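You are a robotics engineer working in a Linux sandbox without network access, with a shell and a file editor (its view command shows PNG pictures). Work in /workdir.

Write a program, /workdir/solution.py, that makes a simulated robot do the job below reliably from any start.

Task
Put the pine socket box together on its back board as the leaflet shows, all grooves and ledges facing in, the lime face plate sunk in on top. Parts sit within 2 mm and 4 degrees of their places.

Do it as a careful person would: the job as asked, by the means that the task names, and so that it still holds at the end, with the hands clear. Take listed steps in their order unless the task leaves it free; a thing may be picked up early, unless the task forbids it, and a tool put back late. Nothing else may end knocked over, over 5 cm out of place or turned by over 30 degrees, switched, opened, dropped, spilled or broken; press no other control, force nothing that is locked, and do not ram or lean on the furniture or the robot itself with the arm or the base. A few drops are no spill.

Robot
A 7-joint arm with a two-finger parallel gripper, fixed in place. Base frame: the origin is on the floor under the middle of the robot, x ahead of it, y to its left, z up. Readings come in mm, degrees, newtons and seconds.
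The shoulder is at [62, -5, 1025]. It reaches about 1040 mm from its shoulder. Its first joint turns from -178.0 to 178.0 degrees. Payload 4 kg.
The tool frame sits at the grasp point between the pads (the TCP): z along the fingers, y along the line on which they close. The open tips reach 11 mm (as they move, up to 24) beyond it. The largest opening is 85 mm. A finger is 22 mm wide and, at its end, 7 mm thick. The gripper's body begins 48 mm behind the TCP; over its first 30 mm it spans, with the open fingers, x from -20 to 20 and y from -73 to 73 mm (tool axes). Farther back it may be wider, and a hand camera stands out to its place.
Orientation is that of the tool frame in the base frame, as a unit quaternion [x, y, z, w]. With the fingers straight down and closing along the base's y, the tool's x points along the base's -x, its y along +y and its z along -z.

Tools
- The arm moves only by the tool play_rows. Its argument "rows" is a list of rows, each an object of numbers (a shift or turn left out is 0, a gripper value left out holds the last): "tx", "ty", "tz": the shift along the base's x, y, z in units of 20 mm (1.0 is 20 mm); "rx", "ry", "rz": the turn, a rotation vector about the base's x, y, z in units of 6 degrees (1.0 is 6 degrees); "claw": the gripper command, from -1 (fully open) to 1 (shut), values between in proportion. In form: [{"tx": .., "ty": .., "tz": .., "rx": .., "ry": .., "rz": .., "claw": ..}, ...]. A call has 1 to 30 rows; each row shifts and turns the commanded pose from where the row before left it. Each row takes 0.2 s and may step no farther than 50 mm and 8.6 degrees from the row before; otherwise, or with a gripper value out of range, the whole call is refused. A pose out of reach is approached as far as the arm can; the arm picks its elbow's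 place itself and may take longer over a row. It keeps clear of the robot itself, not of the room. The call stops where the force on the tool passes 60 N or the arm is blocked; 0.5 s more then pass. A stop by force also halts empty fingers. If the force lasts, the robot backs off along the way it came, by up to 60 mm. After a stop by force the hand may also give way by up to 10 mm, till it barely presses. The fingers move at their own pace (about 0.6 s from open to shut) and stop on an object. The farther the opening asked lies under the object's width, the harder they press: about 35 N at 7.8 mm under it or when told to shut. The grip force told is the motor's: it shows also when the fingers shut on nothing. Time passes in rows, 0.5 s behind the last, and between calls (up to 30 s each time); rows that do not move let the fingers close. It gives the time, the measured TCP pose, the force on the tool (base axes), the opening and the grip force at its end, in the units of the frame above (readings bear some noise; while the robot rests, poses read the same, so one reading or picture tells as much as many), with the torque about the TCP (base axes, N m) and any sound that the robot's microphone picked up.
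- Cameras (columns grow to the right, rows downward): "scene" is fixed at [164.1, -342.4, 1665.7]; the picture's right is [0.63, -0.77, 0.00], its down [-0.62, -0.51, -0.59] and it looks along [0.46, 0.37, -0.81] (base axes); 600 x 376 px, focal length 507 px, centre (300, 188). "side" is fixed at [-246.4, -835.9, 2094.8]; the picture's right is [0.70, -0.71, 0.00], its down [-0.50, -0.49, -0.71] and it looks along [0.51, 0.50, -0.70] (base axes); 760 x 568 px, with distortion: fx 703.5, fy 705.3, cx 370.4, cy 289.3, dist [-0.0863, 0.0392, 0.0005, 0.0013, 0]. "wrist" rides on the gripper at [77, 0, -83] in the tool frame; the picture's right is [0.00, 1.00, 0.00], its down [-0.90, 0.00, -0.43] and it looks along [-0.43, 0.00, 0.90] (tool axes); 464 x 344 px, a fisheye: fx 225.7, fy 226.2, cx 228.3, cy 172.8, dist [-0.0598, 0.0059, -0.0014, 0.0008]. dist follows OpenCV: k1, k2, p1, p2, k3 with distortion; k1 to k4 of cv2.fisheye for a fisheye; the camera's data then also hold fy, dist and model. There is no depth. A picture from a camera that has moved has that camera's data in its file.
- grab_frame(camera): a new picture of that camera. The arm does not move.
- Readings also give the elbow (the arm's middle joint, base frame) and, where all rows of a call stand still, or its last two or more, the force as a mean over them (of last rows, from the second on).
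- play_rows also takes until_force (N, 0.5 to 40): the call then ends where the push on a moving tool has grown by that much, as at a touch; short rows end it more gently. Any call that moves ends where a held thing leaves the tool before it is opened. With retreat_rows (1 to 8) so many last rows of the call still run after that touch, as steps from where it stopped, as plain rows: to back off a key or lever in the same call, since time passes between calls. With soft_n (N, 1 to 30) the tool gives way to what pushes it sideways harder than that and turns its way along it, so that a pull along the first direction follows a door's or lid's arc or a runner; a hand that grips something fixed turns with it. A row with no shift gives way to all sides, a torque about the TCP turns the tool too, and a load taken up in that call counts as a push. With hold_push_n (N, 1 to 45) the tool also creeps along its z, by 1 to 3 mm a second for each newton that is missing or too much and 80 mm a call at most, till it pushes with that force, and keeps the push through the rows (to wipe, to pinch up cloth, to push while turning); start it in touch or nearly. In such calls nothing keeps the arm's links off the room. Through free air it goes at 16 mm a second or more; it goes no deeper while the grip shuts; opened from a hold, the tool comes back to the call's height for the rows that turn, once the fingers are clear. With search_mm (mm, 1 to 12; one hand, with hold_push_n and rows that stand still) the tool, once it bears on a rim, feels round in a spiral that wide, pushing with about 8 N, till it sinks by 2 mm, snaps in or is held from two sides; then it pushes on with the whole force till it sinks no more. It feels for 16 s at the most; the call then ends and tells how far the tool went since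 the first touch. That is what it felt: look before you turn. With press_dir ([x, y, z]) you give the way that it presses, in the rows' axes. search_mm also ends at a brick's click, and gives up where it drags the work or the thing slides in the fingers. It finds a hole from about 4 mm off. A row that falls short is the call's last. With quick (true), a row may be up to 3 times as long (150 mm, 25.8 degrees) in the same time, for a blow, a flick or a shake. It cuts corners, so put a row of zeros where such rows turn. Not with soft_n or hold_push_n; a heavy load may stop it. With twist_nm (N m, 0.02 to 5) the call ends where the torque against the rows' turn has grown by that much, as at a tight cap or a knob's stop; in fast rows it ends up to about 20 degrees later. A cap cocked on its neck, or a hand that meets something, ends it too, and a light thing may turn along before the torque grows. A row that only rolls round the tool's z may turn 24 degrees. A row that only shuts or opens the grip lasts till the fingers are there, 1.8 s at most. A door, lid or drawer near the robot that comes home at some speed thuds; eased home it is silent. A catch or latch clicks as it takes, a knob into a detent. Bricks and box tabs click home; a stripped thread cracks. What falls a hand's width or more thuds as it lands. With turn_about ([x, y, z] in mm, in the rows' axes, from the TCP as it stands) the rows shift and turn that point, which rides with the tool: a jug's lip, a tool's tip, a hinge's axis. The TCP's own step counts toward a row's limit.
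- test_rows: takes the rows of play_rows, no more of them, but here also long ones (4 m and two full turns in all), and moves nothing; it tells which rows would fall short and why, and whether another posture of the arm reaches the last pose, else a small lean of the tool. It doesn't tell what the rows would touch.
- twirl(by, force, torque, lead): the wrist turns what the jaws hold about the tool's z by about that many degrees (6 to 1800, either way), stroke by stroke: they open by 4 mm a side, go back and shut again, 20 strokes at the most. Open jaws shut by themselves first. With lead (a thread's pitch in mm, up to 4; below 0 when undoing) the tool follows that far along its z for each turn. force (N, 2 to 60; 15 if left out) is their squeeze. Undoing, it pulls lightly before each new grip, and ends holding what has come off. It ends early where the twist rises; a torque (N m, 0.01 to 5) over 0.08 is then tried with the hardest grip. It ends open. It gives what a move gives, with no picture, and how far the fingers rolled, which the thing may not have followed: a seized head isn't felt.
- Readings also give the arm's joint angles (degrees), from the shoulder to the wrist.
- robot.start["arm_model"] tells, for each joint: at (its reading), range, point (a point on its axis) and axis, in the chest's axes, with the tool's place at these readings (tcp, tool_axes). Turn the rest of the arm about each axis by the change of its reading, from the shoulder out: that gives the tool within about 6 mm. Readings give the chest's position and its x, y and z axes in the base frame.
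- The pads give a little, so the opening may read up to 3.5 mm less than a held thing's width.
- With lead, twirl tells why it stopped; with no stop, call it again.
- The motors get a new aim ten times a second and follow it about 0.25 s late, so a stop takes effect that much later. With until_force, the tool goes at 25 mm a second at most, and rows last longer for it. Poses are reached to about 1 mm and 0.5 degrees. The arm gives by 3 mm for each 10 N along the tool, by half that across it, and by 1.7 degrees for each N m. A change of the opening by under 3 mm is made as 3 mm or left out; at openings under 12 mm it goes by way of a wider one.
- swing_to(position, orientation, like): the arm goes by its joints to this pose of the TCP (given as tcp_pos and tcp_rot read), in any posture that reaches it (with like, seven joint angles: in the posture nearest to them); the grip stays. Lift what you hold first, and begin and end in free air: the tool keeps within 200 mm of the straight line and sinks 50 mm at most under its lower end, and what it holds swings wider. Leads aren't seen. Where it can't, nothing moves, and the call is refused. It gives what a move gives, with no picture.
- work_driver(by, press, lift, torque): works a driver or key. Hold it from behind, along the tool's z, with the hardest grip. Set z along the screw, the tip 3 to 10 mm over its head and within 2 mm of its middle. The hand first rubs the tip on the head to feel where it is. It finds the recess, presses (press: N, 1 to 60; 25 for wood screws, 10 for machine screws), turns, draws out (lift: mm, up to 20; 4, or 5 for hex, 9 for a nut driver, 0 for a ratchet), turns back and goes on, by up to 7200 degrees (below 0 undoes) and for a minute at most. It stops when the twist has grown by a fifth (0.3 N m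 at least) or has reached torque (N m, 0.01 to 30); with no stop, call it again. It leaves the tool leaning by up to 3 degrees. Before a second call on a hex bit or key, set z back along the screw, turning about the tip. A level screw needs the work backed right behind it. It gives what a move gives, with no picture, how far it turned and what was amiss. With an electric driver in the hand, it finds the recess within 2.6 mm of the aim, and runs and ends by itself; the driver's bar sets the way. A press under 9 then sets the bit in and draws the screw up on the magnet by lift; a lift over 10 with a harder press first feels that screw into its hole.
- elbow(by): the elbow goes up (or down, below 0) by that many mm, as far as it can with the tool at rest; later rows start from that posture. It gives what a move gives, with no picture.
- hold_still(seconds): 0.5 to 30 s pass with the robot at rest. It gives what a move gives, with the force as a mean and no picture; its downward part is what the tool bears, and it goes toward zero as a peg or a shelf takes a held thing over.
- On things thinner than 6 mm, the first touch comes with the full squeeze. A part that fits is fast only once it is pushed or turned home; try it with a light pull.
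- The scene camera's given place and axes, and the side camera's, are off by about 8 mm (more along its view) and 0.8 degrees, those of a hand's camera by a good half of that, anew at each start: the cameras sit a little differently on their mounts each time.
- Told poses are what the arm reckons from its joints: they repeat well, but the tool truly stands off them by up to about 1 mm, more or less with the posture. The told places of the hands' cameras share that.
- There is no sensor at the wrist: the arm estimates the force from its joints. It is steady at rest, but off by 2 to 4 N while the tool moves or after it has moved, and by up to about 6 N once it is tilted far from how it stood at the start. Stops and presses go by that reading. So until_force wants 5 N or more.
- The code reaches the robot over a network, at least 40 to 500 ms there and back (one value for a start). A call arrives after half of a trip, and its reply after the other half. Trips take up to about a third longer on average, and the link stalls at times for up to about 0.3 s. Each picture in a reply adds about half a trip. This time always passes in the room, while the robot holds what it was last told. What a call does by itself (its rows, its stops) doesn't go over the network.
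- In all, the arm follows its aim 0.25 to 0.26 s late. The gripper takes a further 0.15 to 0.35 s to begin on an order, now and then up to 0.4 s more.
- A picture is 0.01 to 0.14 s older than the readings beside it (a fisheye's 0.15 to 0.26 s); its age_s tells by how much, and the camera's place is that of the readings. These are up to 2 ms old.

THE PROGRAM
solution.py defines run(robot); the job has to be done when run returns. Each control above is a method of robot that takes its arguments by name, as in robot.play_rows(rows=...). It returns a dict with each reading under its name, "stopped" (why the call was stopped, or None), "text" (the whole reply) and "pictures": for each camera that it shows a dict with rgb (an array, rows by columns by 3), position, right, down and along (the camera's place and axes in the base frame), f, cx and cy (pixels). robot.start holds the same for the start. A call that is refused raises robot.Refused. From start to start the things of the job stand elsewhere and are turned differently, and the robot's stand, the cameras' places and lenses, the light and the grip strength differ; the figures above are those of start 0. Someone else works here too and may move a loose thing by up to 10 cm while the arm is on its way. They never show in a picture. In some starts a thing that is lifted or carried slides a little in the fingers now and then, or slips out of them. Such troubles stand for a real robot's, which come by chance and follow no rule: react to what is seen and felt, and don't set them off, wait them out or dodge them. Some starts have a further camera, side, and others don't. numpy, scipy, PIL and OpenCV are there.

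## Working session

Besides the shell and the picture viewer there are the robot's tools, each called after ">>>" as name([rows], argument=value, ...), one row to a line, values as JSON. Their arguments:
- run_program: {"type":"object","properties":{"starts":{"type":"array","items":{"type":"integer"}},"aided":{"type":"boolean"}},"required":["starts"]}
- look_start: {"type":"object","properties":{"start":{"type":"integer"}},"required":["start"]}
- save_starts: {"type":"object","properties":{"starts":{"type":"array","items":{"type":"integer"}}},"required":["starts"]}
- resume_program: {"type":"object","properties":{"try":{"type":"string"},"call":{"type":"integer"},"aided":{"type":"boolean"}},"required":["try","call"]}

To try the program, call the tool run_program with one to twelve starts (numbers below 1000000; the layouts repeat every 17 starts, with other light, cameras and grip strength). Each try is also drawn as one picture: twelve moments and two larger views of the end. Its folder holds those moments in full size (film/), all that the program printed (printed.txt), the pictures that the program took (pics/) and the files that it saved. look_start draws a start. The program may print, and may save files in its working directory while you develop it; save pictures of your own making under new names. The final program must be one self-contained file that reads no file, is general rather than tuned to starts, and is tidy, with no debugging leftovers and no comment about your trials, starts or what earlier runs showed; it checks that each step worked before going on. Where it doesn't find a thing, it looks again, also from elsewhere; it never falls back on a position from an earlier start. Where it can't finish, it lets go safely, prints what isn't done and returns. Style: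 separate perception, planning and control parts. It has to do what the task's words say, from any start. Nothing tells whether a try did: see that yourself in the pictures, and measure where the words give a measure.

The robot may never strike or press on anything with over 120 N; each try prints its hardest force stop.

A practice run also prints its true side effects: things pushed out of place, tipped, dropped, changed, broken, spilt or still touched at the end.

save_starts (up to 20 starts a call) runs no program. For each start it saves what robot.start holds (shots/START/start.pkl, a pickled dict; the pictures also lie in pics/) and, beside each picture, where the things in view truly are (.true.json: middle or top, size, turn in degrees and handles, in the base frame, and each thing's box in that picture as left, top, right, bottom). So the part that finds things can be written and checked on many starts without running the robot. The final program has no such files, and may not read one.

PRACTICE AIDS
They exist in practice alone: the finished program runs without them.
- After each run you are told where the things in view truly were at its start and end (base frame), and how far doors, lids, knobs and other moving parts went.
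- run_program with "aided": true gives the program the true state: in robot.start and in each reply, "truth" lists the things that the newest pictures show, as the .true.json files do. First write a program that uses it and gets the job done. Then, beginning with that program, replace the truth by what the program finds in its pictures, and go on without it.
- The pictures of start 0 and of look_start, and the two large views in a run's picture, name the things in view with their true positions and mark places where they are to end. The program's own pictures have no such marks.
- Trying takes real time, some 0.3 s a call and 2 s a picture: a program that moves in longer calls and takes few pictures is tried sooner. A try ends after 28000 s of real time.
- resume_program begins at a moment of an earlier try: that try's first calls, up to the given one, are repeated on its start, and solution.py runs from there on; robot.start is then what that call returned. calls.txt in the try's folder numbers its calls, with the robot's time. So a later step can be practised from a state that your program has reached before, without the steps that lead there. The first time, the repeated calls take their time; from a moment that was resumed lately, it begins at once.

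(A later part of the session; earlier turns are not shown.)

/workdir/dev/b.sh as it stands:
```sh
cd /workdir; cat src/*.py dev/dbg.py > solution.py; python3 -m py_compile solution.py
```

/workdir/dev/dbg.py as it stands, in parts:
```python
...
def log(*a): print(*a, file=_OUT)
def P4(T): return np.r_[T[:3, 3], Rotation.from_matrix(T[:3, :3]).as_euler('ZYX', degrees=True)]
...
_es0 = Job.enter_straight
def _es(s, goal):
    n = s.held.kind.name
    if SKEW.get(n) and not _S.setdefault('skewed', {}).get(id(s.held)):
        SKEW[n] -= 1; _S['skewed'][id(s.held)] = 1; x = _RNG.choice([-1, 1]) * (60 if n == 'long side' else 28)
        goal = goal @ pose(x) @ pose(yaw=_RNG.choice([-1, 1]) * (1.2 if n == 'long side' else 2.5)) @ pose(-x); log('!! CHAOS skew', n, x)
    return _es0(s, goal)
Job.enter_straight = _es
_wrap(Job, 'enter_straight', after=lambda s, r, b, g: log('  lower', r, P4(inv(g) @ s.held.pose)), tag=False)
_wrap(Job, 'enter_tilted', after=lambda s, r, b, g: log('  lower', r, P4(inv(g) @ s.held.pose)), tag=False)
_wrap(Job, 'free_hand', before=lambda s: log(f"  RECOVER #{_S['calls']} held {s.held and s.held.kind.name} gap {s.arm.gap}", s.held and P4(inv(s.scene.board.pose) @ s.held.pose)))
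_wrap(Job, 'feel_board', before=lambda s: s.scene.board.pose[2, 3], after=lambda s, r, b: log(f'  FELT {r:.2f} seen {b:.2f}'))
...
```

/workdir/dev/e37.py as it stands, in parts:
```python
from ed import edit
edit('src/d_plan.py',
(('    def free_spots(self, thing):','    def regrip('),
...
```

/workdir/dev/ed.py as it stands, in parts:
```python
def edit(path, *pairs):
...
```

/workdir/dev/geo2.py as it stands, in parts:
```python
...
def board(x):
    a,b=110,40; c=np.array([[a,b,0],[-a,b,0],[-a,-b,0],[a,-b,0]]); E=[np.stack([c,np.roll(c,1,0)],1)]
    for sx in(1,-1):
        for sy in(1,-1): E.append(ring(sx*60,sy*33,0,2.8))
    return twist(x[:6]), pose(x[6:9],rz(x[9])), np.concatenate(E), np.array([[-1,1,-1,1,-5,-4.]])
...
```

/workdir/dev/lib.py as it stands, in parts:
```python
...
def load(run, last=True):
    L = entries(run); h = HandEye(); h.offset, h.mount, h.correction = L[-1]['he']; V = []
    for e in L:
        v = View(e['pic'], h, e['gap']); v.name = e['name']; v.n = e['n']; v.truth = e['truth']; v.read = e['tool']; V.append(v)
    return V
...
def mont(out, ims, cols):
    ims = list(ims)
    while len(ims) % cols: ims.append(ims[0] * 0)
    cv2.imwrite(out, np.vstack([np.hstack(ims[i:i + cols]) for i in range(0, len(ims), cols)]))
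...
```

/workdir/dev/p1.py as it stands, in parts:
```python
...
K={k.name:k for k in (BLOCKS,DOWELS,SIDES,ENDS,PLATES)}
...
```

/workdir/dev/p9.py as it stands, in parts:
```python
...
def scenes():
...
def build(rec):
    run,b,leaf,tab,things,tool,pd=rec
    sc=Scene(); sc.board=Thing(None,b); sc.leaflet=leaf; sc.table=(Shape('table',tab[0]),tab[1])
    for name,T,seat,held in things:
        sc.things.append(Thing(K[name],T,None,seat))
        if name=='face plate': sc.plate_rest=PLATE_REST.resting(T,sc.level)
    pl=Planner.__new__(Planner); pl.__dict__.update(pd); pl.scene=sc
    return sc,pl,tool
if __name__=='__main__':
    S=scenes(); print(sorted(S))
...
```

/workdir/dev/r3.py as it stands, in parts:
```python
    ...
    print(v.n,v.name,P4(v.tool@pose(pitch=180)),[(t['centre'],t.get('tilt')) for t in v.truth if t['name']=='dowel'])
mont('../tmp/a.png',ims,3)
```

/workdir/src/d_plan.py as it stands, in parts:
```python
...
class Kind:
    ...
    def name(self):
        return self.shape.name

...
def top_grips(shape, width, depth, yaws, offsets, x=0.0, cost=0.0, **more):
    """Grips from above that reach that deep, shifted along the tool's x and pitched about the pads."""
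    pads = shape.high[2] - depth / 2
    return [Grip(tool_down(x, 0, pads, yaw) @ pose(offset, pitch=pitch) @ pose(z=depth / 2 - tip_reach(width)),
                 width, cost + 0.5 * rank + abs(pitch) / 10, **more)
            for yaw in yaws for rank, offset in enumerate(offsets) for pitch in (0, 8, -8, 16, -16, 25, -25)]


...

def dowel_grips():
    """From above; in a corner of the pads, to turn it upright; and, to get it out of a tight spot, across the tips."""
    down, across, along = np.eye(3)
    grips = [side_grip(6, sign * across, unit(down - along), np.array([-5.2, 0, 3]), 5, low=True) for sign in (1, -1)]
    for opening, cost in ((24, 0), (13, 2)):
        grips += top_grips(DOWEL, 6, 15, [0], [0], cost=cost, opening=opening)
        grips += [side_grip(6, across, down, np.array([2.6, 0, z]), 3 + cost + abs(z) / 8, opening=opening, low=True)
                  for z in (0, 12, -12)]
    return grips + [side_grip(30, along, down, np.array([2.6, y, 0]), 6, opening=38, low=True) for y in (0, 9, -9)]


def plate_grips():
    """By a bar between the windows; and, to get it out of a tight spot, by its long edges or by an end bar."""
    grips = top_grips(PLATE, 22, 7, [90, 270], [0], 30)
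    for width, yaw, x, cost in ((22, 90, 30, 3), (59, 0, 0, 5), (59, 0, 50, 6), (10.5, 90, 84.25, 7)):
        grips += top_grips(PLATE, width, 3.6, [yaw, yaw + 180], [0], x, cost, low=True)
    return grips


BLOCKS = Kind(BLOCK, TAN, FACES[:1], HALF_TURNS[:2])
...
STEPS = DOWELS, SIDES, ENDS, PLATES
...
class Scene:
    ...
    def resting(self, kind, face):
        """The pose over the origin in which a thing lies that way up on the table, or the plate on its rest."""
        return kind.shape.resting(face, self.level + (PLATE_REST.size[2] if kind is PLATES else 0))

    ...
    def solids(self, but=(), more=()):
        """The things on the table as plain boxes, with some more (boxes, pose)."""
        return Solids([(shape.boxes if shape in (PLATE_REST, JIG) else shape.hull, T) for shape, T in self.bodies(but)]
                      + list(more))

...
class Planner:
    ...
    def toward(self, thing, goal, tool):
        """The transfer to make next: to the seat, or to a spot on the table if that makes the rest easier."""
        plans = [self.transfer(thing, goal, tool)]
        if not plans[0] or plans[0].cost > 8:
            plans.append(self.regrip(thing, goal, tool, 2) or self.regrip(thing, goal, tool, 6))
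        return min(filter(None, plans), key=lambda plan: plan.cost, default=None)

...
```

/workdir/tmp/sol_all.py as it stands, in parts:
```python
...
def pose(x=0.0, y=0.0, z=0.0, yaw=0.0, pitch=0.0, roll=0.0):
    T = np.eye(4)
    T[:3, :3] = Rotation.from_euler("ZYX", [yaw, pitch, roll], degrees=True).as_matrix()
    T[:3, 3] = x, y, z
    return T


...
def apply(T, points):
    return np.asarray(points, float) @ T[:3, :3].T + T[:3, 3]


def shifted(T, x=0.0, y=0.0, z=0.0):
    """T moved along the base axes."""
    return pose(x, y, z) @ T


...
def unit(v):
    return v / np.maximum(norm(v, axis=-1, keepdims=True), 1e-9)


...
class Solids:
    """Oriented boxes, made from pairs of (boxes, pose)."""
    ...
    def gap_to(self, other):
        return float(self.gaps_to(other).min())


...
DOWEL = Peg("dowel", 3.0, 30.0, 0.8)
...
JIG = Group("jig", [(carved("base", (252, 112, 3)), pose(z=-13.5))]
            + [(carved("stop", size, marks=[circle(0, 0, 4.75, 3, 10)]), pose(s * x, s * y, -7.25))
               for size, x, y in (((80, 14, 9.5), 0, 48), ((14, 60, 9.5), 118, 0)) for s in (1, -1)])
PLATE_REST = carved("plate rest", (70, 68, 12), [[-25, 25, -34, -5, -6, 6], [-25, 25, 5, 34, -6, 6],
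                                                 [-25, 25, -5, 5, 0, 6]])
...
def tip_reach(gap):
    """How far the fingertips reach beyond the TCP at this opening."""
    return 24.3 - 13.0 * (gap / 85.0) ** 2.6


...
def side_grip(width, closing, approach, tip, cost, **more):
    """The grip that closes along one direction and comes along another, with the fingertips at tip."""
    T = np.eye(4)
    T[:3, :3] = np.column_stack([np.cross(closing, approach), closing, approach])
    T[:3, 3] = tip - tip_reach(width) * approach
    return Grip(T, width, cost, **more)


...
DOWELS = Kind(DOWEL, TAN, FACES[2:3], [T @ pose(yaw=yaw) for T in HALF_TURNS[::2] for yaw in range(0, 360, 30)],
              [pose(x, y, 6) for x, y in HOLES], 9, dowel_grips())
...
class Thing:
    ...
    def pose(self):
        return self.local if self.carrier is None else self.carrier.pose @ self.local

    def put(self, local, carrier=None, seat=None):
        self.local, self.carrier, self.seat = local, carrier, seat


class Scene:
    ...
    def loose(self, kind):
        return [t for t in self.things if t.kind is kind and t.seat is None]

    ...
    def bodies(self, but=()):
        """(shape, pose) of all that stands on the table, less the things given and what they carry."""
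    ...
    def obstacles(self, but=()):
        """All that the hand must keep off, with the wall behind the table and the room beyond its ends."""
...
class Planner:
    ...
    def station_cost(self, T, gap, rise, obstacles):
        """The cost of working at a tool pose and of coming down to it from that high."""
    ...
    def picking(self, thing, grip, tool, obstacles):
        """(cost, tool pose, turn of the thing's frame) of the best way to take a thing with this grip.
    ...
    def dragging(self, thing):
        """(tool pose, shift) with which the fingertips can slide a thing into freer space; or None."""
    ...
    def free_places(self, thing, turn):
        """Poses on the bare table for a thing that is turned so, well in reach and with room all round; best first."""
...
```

```bash
cd /workdir/dev; cat > p10.py <<'E'
from p9 import *
down, across, along = np.eye(3)
def corner(a,sign):
    s,c=np.sin(np.radians(a)),np.cos(np.radians(a))
    return side_grip(6, sign*across, s*down-c*along, np.array([2.6-11*c,0,11*s-4.8]),5,low=True)
S=scenes(); AN=(37,41,45,49,53)
for k in sorted(S):
    sc,pl,tool=build(S[k]); D=sc.loose(DOWELS); t=D[0]
    pick={}
    ob=sc.obstacles(but=D)
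    poses=[T for yaw in range(0,360,30) for T in itertools.islice(pl.free_places(t,pose(yaw=yaw)@DOWELS.faces[0]),2)]
    for sg in (1,-1):
        for a in AN:
            g=corner(a,sg); pick[sg,a]=min(pl.station_cost(T@sm@g.tool,24,65,ob) for T in poses for sm in (pose(),pose(yaw=180)))
    print(k,P4(sc.board.pose)[:2].round(),'pick',' '.join('%4.1f'%v for v in pick.values()))
    for seat in range(4):
        for d,s in zip(D[1:],[s for s in range(4) if s!=seat]): d.put(DOWELS.seats[s],sc.board,s)
        ob=sc.obstacles(but=[t]); goal=sc.board.pose@DOWELS.seats[seat]
        r=[[pl.station_cost(goal@pose(yaw=y)@corner(a,sg).tool,16,39,ob) for y in range(0,360,15)] for sg,a in pick]
        print('             seat',seat,' '.join('%4.1f'%min(v) for v in r),'|',' '.join('%4.1f'%min(v[::2]) for v in r),flush=True)
E
time python3 p10.py
```

```text
0 [670. -25.] pick  3.5  3.5  3.3  3.1  3.1  4.0  3.8  3.6  3.1  3.1
             seat 0  2.3  2.3  2.3  2.3  inf  2.3  2.3  2.3  2.3  2.4 |  2.3  2.3  2.3  2.3  inf  2.3  2.3  2.3  2.3  2.4
             seat 1  2.3  2.3  2.3  2.4  inf  2.3  2.3  2.3  2.3  2.4 |  2.3  3.0  3.4  3.7  inf  2.3  2.3  2.3  2.3  2.4
             seat 2  2.3  2.3  4.3 10.1  inf  2.3  2.3  2.3  2.3  2.4 |  2.3  5.4  inf  inf  inf  2.3  2.3  2.3  2.3  2.4
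             seat 3  2.3  2.3  inf  inf  inf  2.3  2.3  2.3  2.3  2.4 |  2.5 14.3  inf  inf  inf  2.3  2.3  2.3  2.3  2.4
1 [570. -25.] pick  3.7  3.6  3.5  3.4  3.2  4.7  4.7  4.6  3.1  3.1
             seat 0  2.3  2.3  2.3  2.3  inf  2.4  2.5  2.6  2.7  2.7 |  2.3  2.3  2.3  2.3  inf  2.4  2.5  2.6  2.7  2.8
             seat 1  2.3  2.3  2.3  2.3  inf  2.3  2.5  2.6  2.7  2.9 |  2.3  2.3  2.3  2.3  inf  2.3  2.5  2.6  2.7  2.9
             seat 2  2.3  2.3  2.3  2.4  inf  2.3  2.3  2.3  2.3  2.4 |  2.3  5.4  inf  inf  inf  2.3  2.3  2.3  2.3  2.4
             seat 3  2.3  2.3  3.3  3.6  inf  2.3  2.3  2.3  2.3  2.7 |  2.3 14.3  inf  inf  inf  2.3  2.3  2.3  2.3  2.7
2 [720.  25.] pick  3.5  3.3  3.2  3.1  3.1  inf  inf  inf  3.1  3.1
             seat 0  2.3  2.3  2.3  2.3  inf  2.3  2.3  2.3  2.3  2.4 |  2.3  2.3  2.3  2.3  inf  2.3  2.3  2.3  2.3  2.4
             seat 1  2.3  2.3  2.3  2.4  inf  2.3  2.3  2.3  2.3  2.4 |  2.3  2.3  2.5  2.8  inf  2.3  2.3  2.3  2.3  2.4
             seat 2  2.3  2.3  4.6  7.2  inf  2.3  2.3  2.3  2.3  2.4 |  2.7  4.4  4.8  inf  inf  2.3  2.3  2.3  2.7  3.1
             seat 3  2.3  2.3  3.6  inf  inf  2.3  2.3  2.3  2.3  2.4 |  3.8  5.5  inf  inf  inf  2.3  2.3  2.3  2.3  2.4
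3 [620. 125.] pick  3.3  3.2  3.2  3.1  3.1  inf  inf  3.2  3.1  3.1
             seat 0  2.3  2.3  2.3  2.3  inf  2.3  2.3  2.3  2.3  2.4 |  2.3  2.3  2.3  2.3  inf  2.3  2.3  2.3  2.3  2.4
             seat 1  2.3  2.3  2.3  4.1  inf  2.3  2.3  2.3  2.4  2.4 |  2.3  2.3  2.3  4.1  inf  2.3  2.3  2.3  2.4  2.4
             seat 2  2.3  2.3  2.3  2.3  inf  2.3  2.3  2.3  2.3  2.4 |  2.3  3.3  3.6  4.0  inf  2.3  2.3  2.3  2.3  2.4
             seat 3  2.3  2.3  2.3  inf  inf  2.3  2.3  2.3  2.3  2.4 |  2.3  2.3  3.0  inf  inf  2.3  2.3  2.3  2.3  2.4
4 [668.  26.] pick  3.5  3.4  3.3  3.2  3.1  4.5  4.3  4.1  3.8  3.1
             seat 0  2.3  2.3  2.3  2.3  inf  2.3  2.3  2.3  2.3  2.4 |  2.3  2.3  2.3  2.3  inf  2.3  2.3  2.3  2.3  2.4
             seat 1  2.3  2.3  3.0  inf  inf  2.3  2.3  2.3  2.3  2.4 |  2.3  2.5  3.5  inf  inf  2.3  2.3  2.3  2.3  2.4
             seat 2  2.3  2.3  4.2  inf  inf  2.3  2.3  2.3  2.3  2.4 |  2.3  5.1  inf  inf  inf  2.3  2.3  2.3  2.3  2.4
             seat 3  2.3  2.3  4.3  inf  inf  2.3  2.3  2.3  2.3  2.4 |  5.8  inf  inf  inf  inf  2.3  2.3  2.3  2.3  2.4
5 [721. -24.] pick  3.3  3.2  3.2  3.1  3.1  inf  5.1  4.8  3.1  3.1
             seat 0  2.3  2.3  2.3  2.4  inf  2.3  2.3  2.3  2.3  2.4 |  2.3  2.3  2.3  3.0  inf  2.3  2.3  2.3  2.3  2.4
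             seat 1  2.3  2.3  2.3  2.3  inf  2.3  2.3  2.3  2.3  2.4 |  2.3  2.3  2.3  2.3  inf  2.3  2.3  2.3  2.3  2.4
             seat 2  2.3  2.3  3.6  9.1  inf  2.3  2.3  2.3  2.3  2.4 |  3.8  7.2  inf  inf  inf  2.3  2.3  2.3  2.4  2.7
             seat 3  2.3  2.3  2.3  2.8  inf  2.3  2.3  2.3  2.3  2.4 |  2.8  4.4  4.8  inf  inf  2.3  2.3  2.3  2.3  2.4
6 [ 719. -126.] pick  3.3  3.2  3.2  3.1  3.1  inf  inf  inf  3.1  3.1
             seat 0  2.3  2.3  2.3  2.4  inf  2.3  2.3  2.3  2.3  2.4 |  2.3  2.3  2.3  3.0  inf  2.3  2.3  2.3  2.3  2.4
             seat 1  2.3  2.3  2.3  2.6  inf  2.3  2.3  2.3  2.3  2.4 |  2.3  3.6  3.8  4.2  inf  2.3  2.3  2.3  2.3  2.4
             seat 2  2.3  2.3  2.5  inf  inf  2.3  2.3  2.3  2.3  2.4 |  4.0  4.8  5.2  inf  inf  2.3  2.3  2.3  2.3  2.4
             seat 3  2.3  2.3  inf  inf  inf  2.3  2.3  2.3  2.3  2.4 |  2.4  2.3  inf  inf  inf  2.3  2.3  2.3  2.3  2.4
7 [669. -75.] pick  3.5  3.4  3.3  3.1  3.1  4.8  4.6  4.4  4.1  3.1
             seat 0  2.3  2.3  2.9  inf  inf  2.3  2.3  2.3  2.3  2.4 |  2.3  2.3  2.9  inf  inf  2.3  2.3  2.3  2.3  2.4
             seat 1  2.3  2.3  2.3  2.6  inf  2.3  2.3  2.3  2.3  2.4 |  2.3  3.7  3.9  4.2  inf  2.3  2.3  2.3  2.3  2.4
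             seat 2  2.3  2.3  3.4  inf  inf  2.3  2.3  2.3  2.3  2.4 |  2.3  5.4  inf  inf  inf  2.3  2.3  2.3  2.3  2.6
             seat 3  2.3  2.3  4.1  inf  inf  2.3  2.3  2.3  2.3  2.4 |  3.5  3.9  4.1  inf  inf  2.3  2.3  2.3  2.3  2.4
8 [ 620. -126.] pick  3.7  3.6  3.5  3.3  3.1  4.2  4.0  3.9  3.1  3.1
             seat 0  2.3  2.3  2.3  2.4  inf  2.3  2.3  2.3  2.4  2.4 |  2.3  2.3  2.8  inf  inf  2.3  2.3  2.3  2.4  2.4
             seat 1  2.3  2.3  2.3  2.4  inf  2.3  2.3  2.3  2.3  2.4 |  2.3  3.5  3.8  4.1  inf  2.3  2.3  2.3  2.3  2.4
             seat 2  2.3  2.3  3.3  inf  inf  2.3  2.3  2.3  2.3  2.4 |  2.3  5.4  inf  inf  inf  2.3  2.3  2.3  2.3  2.4
             seat 3  2.3  2.3  3.5  3.9  inf  2.3  2.3  2.3  2.3  2.4 |  3.0  3.2  3.5  3.9  inf  2.3  2.3  2.3  2.3  2.4
9 [720. -75.] pick  3.3  3.2  3.2  3.1  3.1  inf  inf  inf  3.1  3.1
             seat 0  2.3  2.3  2.3  2.4  inf  2.3  2.3  2.3  2.3  2.4 |  2.3  2.3  2.3  2.4  inf  2.3  2.3  2.3  2.3  2.4
             seat 1  2.3  2.3  2.3  2.4  inf  2.3  2.3  2.3  2.3  2.4 |  2.3  2.8  3.7  inf  inf  2.3  2.3  2.3  2.3  2.4
             seat 2  2.3  2.3  2.9  inf  inf  2.3  2.3  2.3  2.3  2.4 |  5.0  5.9  inf  inf  inf  2.3  2.3  2.3  2.3  2.4
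             seat 3  2.3  2.3  3.7  6.4  inf  2.3  2.3  2.3  2.3  2.4 |  2.3  3.2  3.7  6.4  inf  2.3  2.3  2.3  2.3  2.4
10 [720.  74.] pick  3.3  3.2  3.2  3.1  3.1  inf  inf  inf  3.5  3.1
             seat 0  2.3  2.3  2.3  2.4  inf  2.3  2.3  2.3  2.3  2.4 |  2.3  2.8  3.3  3.7  inf  2.3  2.3  2.3  2.3  2.4
             seat 1  2.3  2.3  2.3  2.3  inf  2.3  2.3  2.3  2.3  2.4 |  2.3  2.3  2.3  2.3  inf  2.3  2.3  2.3  2.3  2.4
             seat 2  2.3  2.3  3.7  inf  inf  2.3  2.3  2.3  2.3  2.4 |  2.3  3.3  3.7  inf  inf  2.3  2.3  2.4  2.7  3.1
             seat 3  2.3  2.3  2.3  2.3  inf  2.3  2.3  2.3  2.3  2.4 |  2.3  2.3  2.3  2.3  inf  2.3  2.3  2.3  2.3  2.4
11 [570. -76.] pick  3.8  3.7  3.6  3.5  3.2  inf  inf  inf  3.1  3.1
             seat 0  2.3  2.3  2.3  2.4  inf  2.4  2.5  2.6  2.7  2.7 |  2.3  2.6  3.2  inf  inf  2.4  2.5  2.6  2.7  2.8
             seat 1  2.3  2.3  3.0  3.3  inf  2.3  2.4  2.5  2.6  2.9 |  2.3  5.4  inf  inf  inf  2.3  2.5  2.6  2.6  2.9
             seat 2  2.3  2.3  2.3  2.4  inf  2.3  2.3  2.3  2.3  2.4 |  2.3  5.4  inf  inf  inf  2.3  2.3  2.3  2.3  2.4
             seat 3  2.3  2.3  inf  inf  inf  2.3  2.3  2.3  2.3  2.5 |  4.7  inf  inf  inf  inf  2.3  2.3  2.3  2.3  2.5
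12 [ 670. -124.] pick  3.6  3.5  3.3  3.2  3.1  inf  inf  5.2  3.1  3.1
             seat 0  2.3  2.3  2.3  2.4  inf  2.3  2.3  2.3  2.3  2.4 |  2.3  5.4  inf  inf  inf  2.3  2.3  2.3  2.3  2.4
             seat 1  2.3  2.3  2.6  3.0  inf  2.3  2.3  2.3  2.3  2.4 |  2.3  2.9  3.7  4.9  inf  2.3  2.3  2.3  2.3  2.4
             seat 2  2.3  2.3  2.9  inf  inf  2.3  2.3  2.3  2.3  2.4 |  2.3  5.6  inf  inf  inf  2.3  2.3  2.3  2.3  2.4
             seat 3  2.6  2.8  inf  inf  inf  2.3  2.3  2.3  2.3  2.4 |  2.7  2.8  inf  inf  inf  2.3  2.3  2.3  2.3  2.4
13 [720. -75.] pick  3.3  3.2  3.2  3.1  3.1  inf  4.1  3.8  3.1  3.1
             seat 0  2.3  2.3  2.3  2.4  inf  2.3  2.3  2.3  2.3  2.4 |  2.3  2.3  2.3  2.4  inf  2.3  2.3  2.3  2.3  2.4
             seat 1  2.3  2.3  2.3  2.3  inf  2.3  2.3  2.3  2.3  2.4 |  2.3  2.3  2.3  2.3  inf  2.3  2.3  2.3  2.3  2.4
             seat 2  2.3  2.3  2.9  inf  inf  2.3  2.3  2.3  2.3  2.4 |  5.0  5.9  inf  inf  inf  2.3  2.3  2.3  2.3  2.4
             seat 3  2.3  2.3  2.3  2.4  inf  2.3  2.3  2.3  2.3  2.4 |  3.1  3.2  3.7  3.9  inf  2.3  2.3  2.3  2.3  2.4
14 [621.  25.] pick  3.7  3.6  3.5  3.3  3.1  4.5  4.4  4.2  3.1  3.1
             seat 0  2.3  2.3  2.3  2.3  inf  2.3  2.3  2.3  2.3  2.4 |  2.3  2.3  2.3  2.3  inf  2.3  2.3  2.3  2.3  2.4
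             seat 1  2.3  2.3  2.3  2.4  inf  2.3  2.3  2.3  2.4  2.5 |  2.3  2.3  2.3  2.9  inf  2.3  2.3  2.3  2.4  2.5
             seat 2  2.3  2.3  2.3  2.4  inf  2.3  2.3  2.3  2.3  2.4 |  2.3  5.4  inf  inf  inf  2.3  2.3  2.3  2.3  2.4
             seat 3  2.3  2.3  2.3  4.0  inf  2.3  2.3  2.3  2.3  2.4 |  2.3  2.3  2.3  inf  inf  2.3  2.3  2.3  2.3  2.7
15 [ 619. -125.] pick  3.7  3.6  3.4  3.2  3.1  inf  inf  inf  3.1  3.1
             seat 0  2.3  2.3  2.3  2.4  inf  2.3  2.3  2.3  2.4  2.4 |  2.3  2.3  2.8  inf  inf  2.3  2.3  2.3  2.4  2.4
             seat 1  2.3  2.3  2.3  2.3  inf  2.3  2.3  2.3  2.3  2.4 |  2.3  2.3  2.3  2.3  inf  2.3  2.3  2.3  2.3  2.4
             seat 2  2.3  2.3  3.3  inf  inf  2.3  2.3  2.3  2.3  2.4 |  2.3  5.4  inf  inf  inf  2.3  2.3  2.3  2.3  2.4
             seat 3  2.3  2.3  3.9  5.8  inf  2.3  2.3  2.3  2.3  2.4 |  3.0  3.3  3.9  inf  inf  2.3  2.3  2.3  2.3  2.4
16 [670. -26.] pick  3.6  3.6  3.2  3.1  3.1  3.9  3.7  3.4  3.1  3.1
             seat 0  2.3  2.3  2.3  2.4  inf  2.3  2.3  2.3  2.3  2.4 |  2.3  2.3  2.3  3.1  inf  2.3  2.3  2.3  2.3  2.4
             seat 1  2.3  2.3  inf  inf  inf  2.3  2.3  2.3  2.3  2.4 |  2.3  4.9  inf  inf  inf  2.3  2.3  2.3  2.3  2.4
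             seat 2  2.3  2.3  inf  inf  inf  2.3  2.3  2.3  2.3  2.4 |  2.3  5.4  inf  inf  inf  2.3  2.3  2.3  2.3  2.4
             seat 3  2.3  2.3  inf  inf  inf  2.3  2.3  2.3  2.3  2.4 |  2.3  5.0  inf  inf  inf  2.3  2.3  2.3  2.3  2.4
real	0m52.471s
user	0m50.162s
sys	0m2.360s
```

```bash
cd /workdir/dev; python3 - <<'E'
from ed import edit
edit('src/d_plan.py',
("""    grips = [side_grip(6, sign * across, unit(down - along), np.array([-5.2, 0, 3]), 5, low=True) for sign in (1, -1)]
""","""    grips = []
    for sign, slant in ((1, 45), (-1, 45), (1, 38), (-1, 51)):
        approach = apply(pose(pitch=-slant), -along)
        tip = [2.6, 0, -4.8] + 11 * approach[::-1]
        grips.append(side_grip(6, sign * across, approach, tip, 5 + abs(slant - 45) / 10, low=True))
"""))
E
cat > p11.py <<'E'
from p9 import *
S=scenes(); rng=np.random.default_rng(int(sys.argv[2])); kind=K[sys.argv[1]]; N=int(sys.argv[3]); bad=[]
if kind is DOWELS:
    for g in DOWELS.grips[:4]: print(P4(g.tool),apply(g.tool,[(11,0,tip_reach(6)),(-11,0,tip_reach(6))]).round(1).tolist())
for k in sorted(S):
    row=[]
    for i in range(N):
        sc,pl,tool=build(S[k]); seat=rng.integers(len(kind.seats))
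        for kk in STEPS[:STEPS.index(kind)]:
            for s,d in enumerate(sc.loose(kk)): d.put(kk.seats[s],sc.board,s)
        D=sc.loose(kind); t=D[rng.integers(len(D))]; rest=[d for d in D if d is not t]
        for d,s in zip(rest,[s for s in range(len(kind.seats)) if s!=seat]):
            if rng.random()<0.6: d.put(kind.seats[s],sc.board,s)
        a,b=t.pose[:2,3],(sc.board.pose@kind.seats[seat])[:2,3]
        while True:
            u=rng.choice([0,rng.random(),rng.random(),1]); p=a+u*(b-a)+rng.normal(size=2)*30
            T=pose(*p,0,rng.uniform(0,360))@kind.shape.resting(kind.faces[rng.choice([0,1,3,1,3]) if kind.handed else 0],sc.level)
            onb=shifted(T,z=15)
            if np.all(abs(apply(inv(sc.board.pose)@onb,kind.shape.corners))[:,:2]<[110,40]): T=onb+0; T[2,3]+=0.01
            if Solids([(kind.shape.hull,T)]).gap_to(sc.solids([t]))>0 and np.all(abs(apply(inv(sc.table[1]),T[:3,3]))[:2]<sc.table[0].high[:2]-5): break
        t.put(T); gap=Solids([(kind.shape.hull,T)]).gap_to(sc.solids([t]))
        p=pl.toward(t,sc.board.pose@kind.seats[seat],tool)
        row.append(f'None(gap {gap:.0f} at {P4(T)[:3].round()})' if p is None else f'{p.cost:.0f}{"F" if p.final else ""}')
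        if p is None: bad.append((k,seat,[(x.pose,x.seat) for x in sc.things],sc.things.index(t)))
    print(k,' '.join(row),flush=True)
pickle.dump(bad,open(f'../tmp/bad_{kind.name[:3]}.pkl','wb'))
E
(timeout 570 python3 p11.py dowel 1 8 > ../tmp/o1.txt 2>&1 &) ; sleep 3; timeout 560 python3 p11.py "end piece" 1 3 > ../tmp/o2.txt 2>&1; cat ../tmp/o1.txt ../tmp/o2.txt
```

```text
[-22.35   0.    20.15 180.    45.   180.  ] [[-13.0, 0.0, -4.8], [2.6, 0.0, 10.8]]
[-22.35   0.    20.15   0.   -45.   180.  ] [[2.6, 0.0, 10.8], [-13.0, 0.0, -4.8]]
[-21.02   0.    21.11 180.    38.   180.  ] [[-14.7, 0.0, -4.8], [2.6, 0.0, 8.7]]
[-23.2    0.    19.03   0.   -51.   180.  ] [[2.6, 0.0, 12.3], [-11.2, 0.0, -4.8]]
0 23 24 24 15F 24 23 12F 12F
1 29 12F None(gap 5 at [413.  52. 742.]) 26 30 24 26 26
2 29 12F 23 14F 26 14F 12F 12F
3 23 29 25 26 12F 24 28 11F
4 26 24 None(gap 2 at [588.  89. 742.]) 12F 26 13F None(gap 2 at [590. 103. 742.]) 25
5 13F 23 13F 29 12F 23 23 23
6 15F 25 25 26 24 23 24 30
7 12F 14F 12F 14F 12F 23 13F 12F
8 14F 24 26 26 29 28 14F 27
9 26 13F 30 15F None(gap 7 at [653.  75. 743.]) 12F 13F 13F
10 24 24 13F 30 24 None(gap 3 at [794.  32. 743.]) None(gap 3 at [795.  -8. 743.]) 24
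11 28 26 32 29 None(gap 1 at [389.  31. 742.]) 32 24 29
12 27 27 None(gap 1 at [529. -36. 742.]) 24 12F 24 14F 26
13 12F 26 15F 25 13F 25 15F 13F
14 27 27 16F 24 25 13F 15F 27
15 25 26 28 12F 27 27 24 12F
16 23 24 13F 23 None(gap 0 at [535. -89. 742.]) 28 12F 23
0 12F None(gap 0 at [666.  32. 775.]) 21
1 3F 29 4F
2 15 20 20
3 20 13 20
4 2F 21 22
5 19 None(gap 3 at [767. 137. 746.]) 2F
6 None(gap 0 at [709. -77. 775.]) 13 12
7 22 23 20
8 25 2F 4F
9 28 11 23
10 20 19 2F
```

```bash
cd /workdir/dev; cat > p12.py <<'E'
from p9 import *
S=scenes()
def restore(b):
    k,seat,things,i=b; sc,pl,tool=build(S[k])
    for t,(T,s) in zip(sc.things,things): t.put(T,None,s)
    return sc,pl,tool,sc.things[i],seat
def zoom(sc,t,R=90,Z=2):
    im=np.full((2*R*Z,2*R*Z,3),255,np.uint8); c=t.pose[:3,3]
    def px(p): return np.c_[(c[1]+R-p[:,1])*Z,(c[0]+R-p[:,0])*Z].astype(np.int32)
    for s,T in [sc.table]+sc.bodies():
        for b in (s.boxes if s in(JIG,PLATE_REST) else s.hull):
            cs=np.array(list(itertools.product(b[:2],b[2:4],b[4:]))); cv2.polylines(im,[cv2.convexHull(px(apply(T,cs)))],True,(0,0,255) if T is t.pose else (0,0,0),1)
    cv2.putText(im,str(P4(t.pose)[:3].round()),(3,14),0,.45,(255,0,0),1); cv2.rectangle(im,(0,0),(2*R*Z-1,2*R*Z-1),(0,160,0))
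    return im
if __name__=='__main__':
    ims=[]
    for b in pickle.load(open(f'../tmp/bad_{sys.argv[1]}.pkl','rb')):
        sc,pl,tool,t,seat=restore(b); ims.append(zoom(sc,t)); ob=sc.obstacles(but=[t])
        print(b[0],[round(pl.picking(t,g,tool,ob)[0],1) for g in t.kind.grips if np.isfinite(pl.picking(t,g,tool,ob)[0])], 'drag',pl.dragging(t) is not None)
    mont('../tmp/a.png',ims,5)
E
python3 p12.py dow
```

```text
1 [] drag False
4 [] drag True
4 [] drag True
9 [] drag True
10 [] drag True
10 [] drag True
11 [] drag False
12 [] drag True
16 [] drag True
```

View /workdir/tmp/a.png

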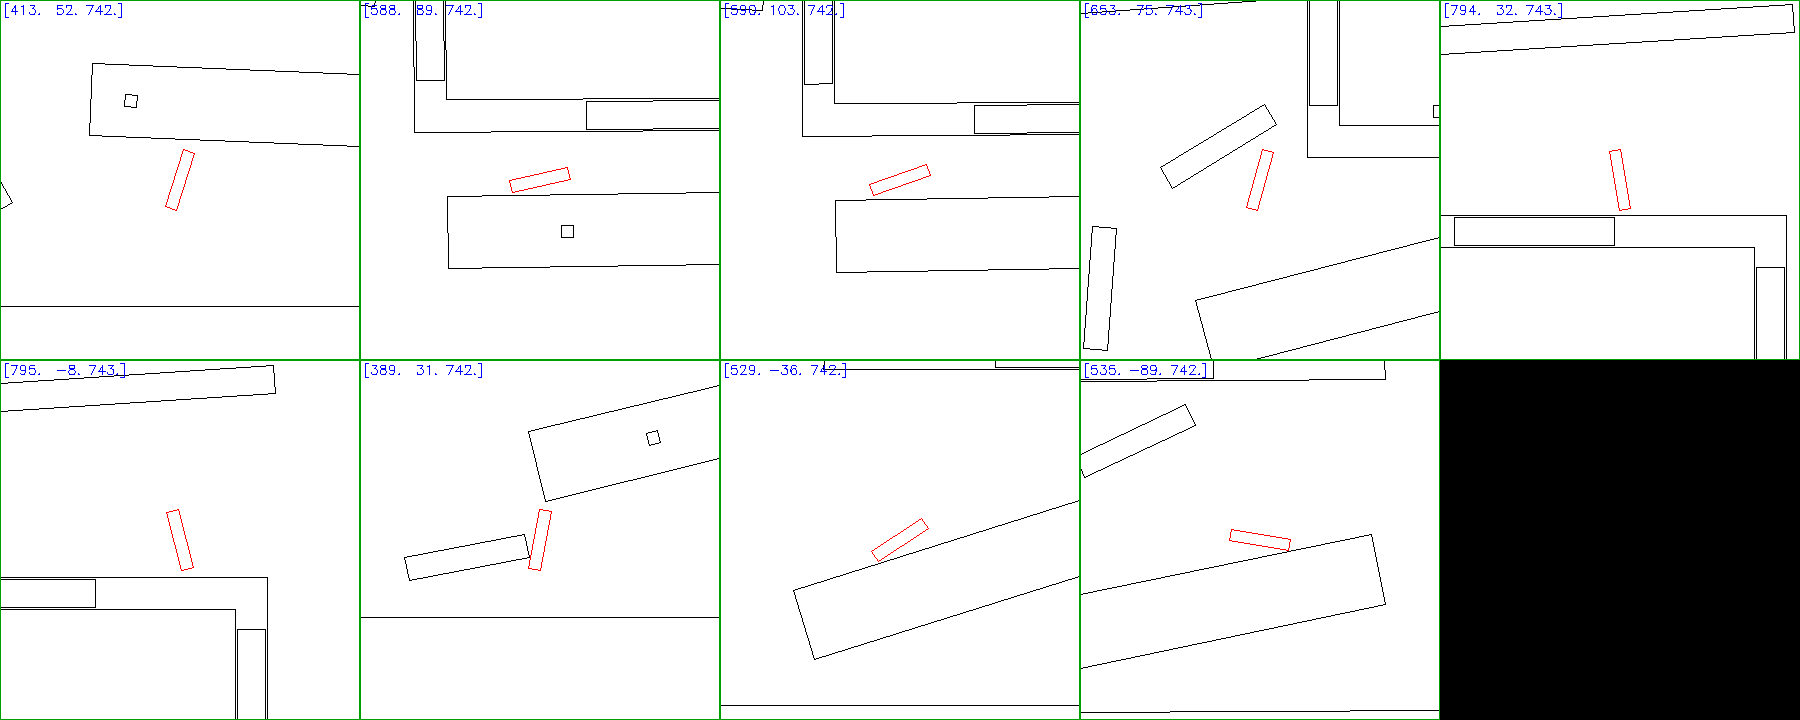

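```bash
cd /workdir/dev; python3 - <<'E'
from ed import edit
s=open('/workdir/src/d_plan.py').read()
a=s.index('def dowel_grips():'); b=s.index('def plate_grips():')
new='''def dowel_grips():
    """From above; in a corner of the pads, to turn it upright; and, out of a tight spot, across or end to end."""
    down, across, along = np.eye(3)
    grips = []
    for sign, slant, corner, cost in ((1, 45, -4.8, 5), (-1, 45, -4.8, 5), (1, 38, -4.8, 5.6), (-1, 51, -4.8, 5.6),
                                      (1, 68, -20, 7), (-1, 68, -20, 7)):
        approach = apply(pose(pitch=-slant), -along)
        grips.append(side_grip(6, sign * across, approach, [2.6, 0, corner] + 11 * approach[::-1], cost, low=True))
    for opening, cost in ((24, 0), (13, 2)):
        grips += top_grips(DOWEL, 6, 15, [0], [0], cost=cost, opening=opening)
        grips += [side_grip(6, across, down, [2.6, 0, z], 3 + cost + abs(z) / 8, opening=opening, low=True)
                  for z in (0, 12, -12, 20, -20)]
    for skew, y in ((0, 0), (0, 9), (0, -9), *itertools.product((9, -9), (7, -7)), *itertools.product((20, -20), (4, -4))):
        closing = apply(pose(roll=skew), along)
        grips.append(side_grip(30, closing, down, [2.6, y, 0], 6 + abs(skew) / 8, opening=38, low=True))
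    return grips


'''
open('/workdir/src/d_plan.py','w').write(s[:a]+new+s[b:])
E
python3 p12.py dow; cat ../tmp/o2.txt | tail -6
```

```text
1 [np.float64(3.3)] drag False
4 [np.float64(2.4)] drag True
4 [np.float64(5.3), np.float64(2.4)] drag True
9 [np.float64(4.2), np.float64(5.3)] drag True
10 [np.float64(4.3)] drag True
10 [np.float64(4.1), np.float64(5.1)] drag True
11 [] drag False
12 [np.float64(4.2), np.float64(5.2), np.float64(6.8), np.float64(8.6)] drag True
16 [np.float64(3.9), np.float64(5.6)] drag True
5 19 None(gap 3 at [767. 137. 746.]) 2F
6 None(gap 0 at [709. -77. 775.]) 13 12
7 22 23 20
8 25 2F 4F
9 28 11 23
10 20 19 2F
```

```bash
cd /workdir/dev; python3 - <<'E'
from ed import edit
edit('src/d_plan.py',
("""    for skew, y in ((0, 0), (0, 9), (0, -9), *itertools.product((9, -9), (7, -7)), *itertools.product((20, -20), (4, -4))):
        closing = apply(pose(roll=skew), along)
        grips.append(side_grip(30, closing, down, [2.6, y, 0], 6 + abs(skew) / 8, opening=38, low=True))
    return grips
""","""    for skew, aside in ((0, 0), (0, 9), (9, 7), (-9, 7), (20, 4), (-20, 4)):
        grips += [side_grip(30, apply(pose(roll=skew), along), down, [2.6, y, 0], 6 + abs(skew) / 8, opening=38,
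                            low=True) for y in {aside, -aside}]
    return grips
"""))
edit('dev/dbg.py',("""log('!! CHAOS skew', n, x)
""","""log('!! CHAOS skew', n, x)
        if _RNG.random() < SKEW.get('blind', 0):
            log('!! blind'); s.caught_over = lambda g: False
            try: return _es0(s, goal)
            finally: del s.caught_over
"""),("(1.2 if n == 'long side' else 2.5)","(1.4 if n == 'long side' else 2.5)"))
E
cd ..; awk 'length>120' src/*.py; sh dev/b.sh; cat >> solution.py <<'E'
LIMIT=2900
SLIPBACK={'dowel':2}
CHAOS={'dowel':(0.05,1)}
SKEW={'long side':2,'blind':0.4}
E
python3 -m py_compile solution.py
```

```text
(no output)
```

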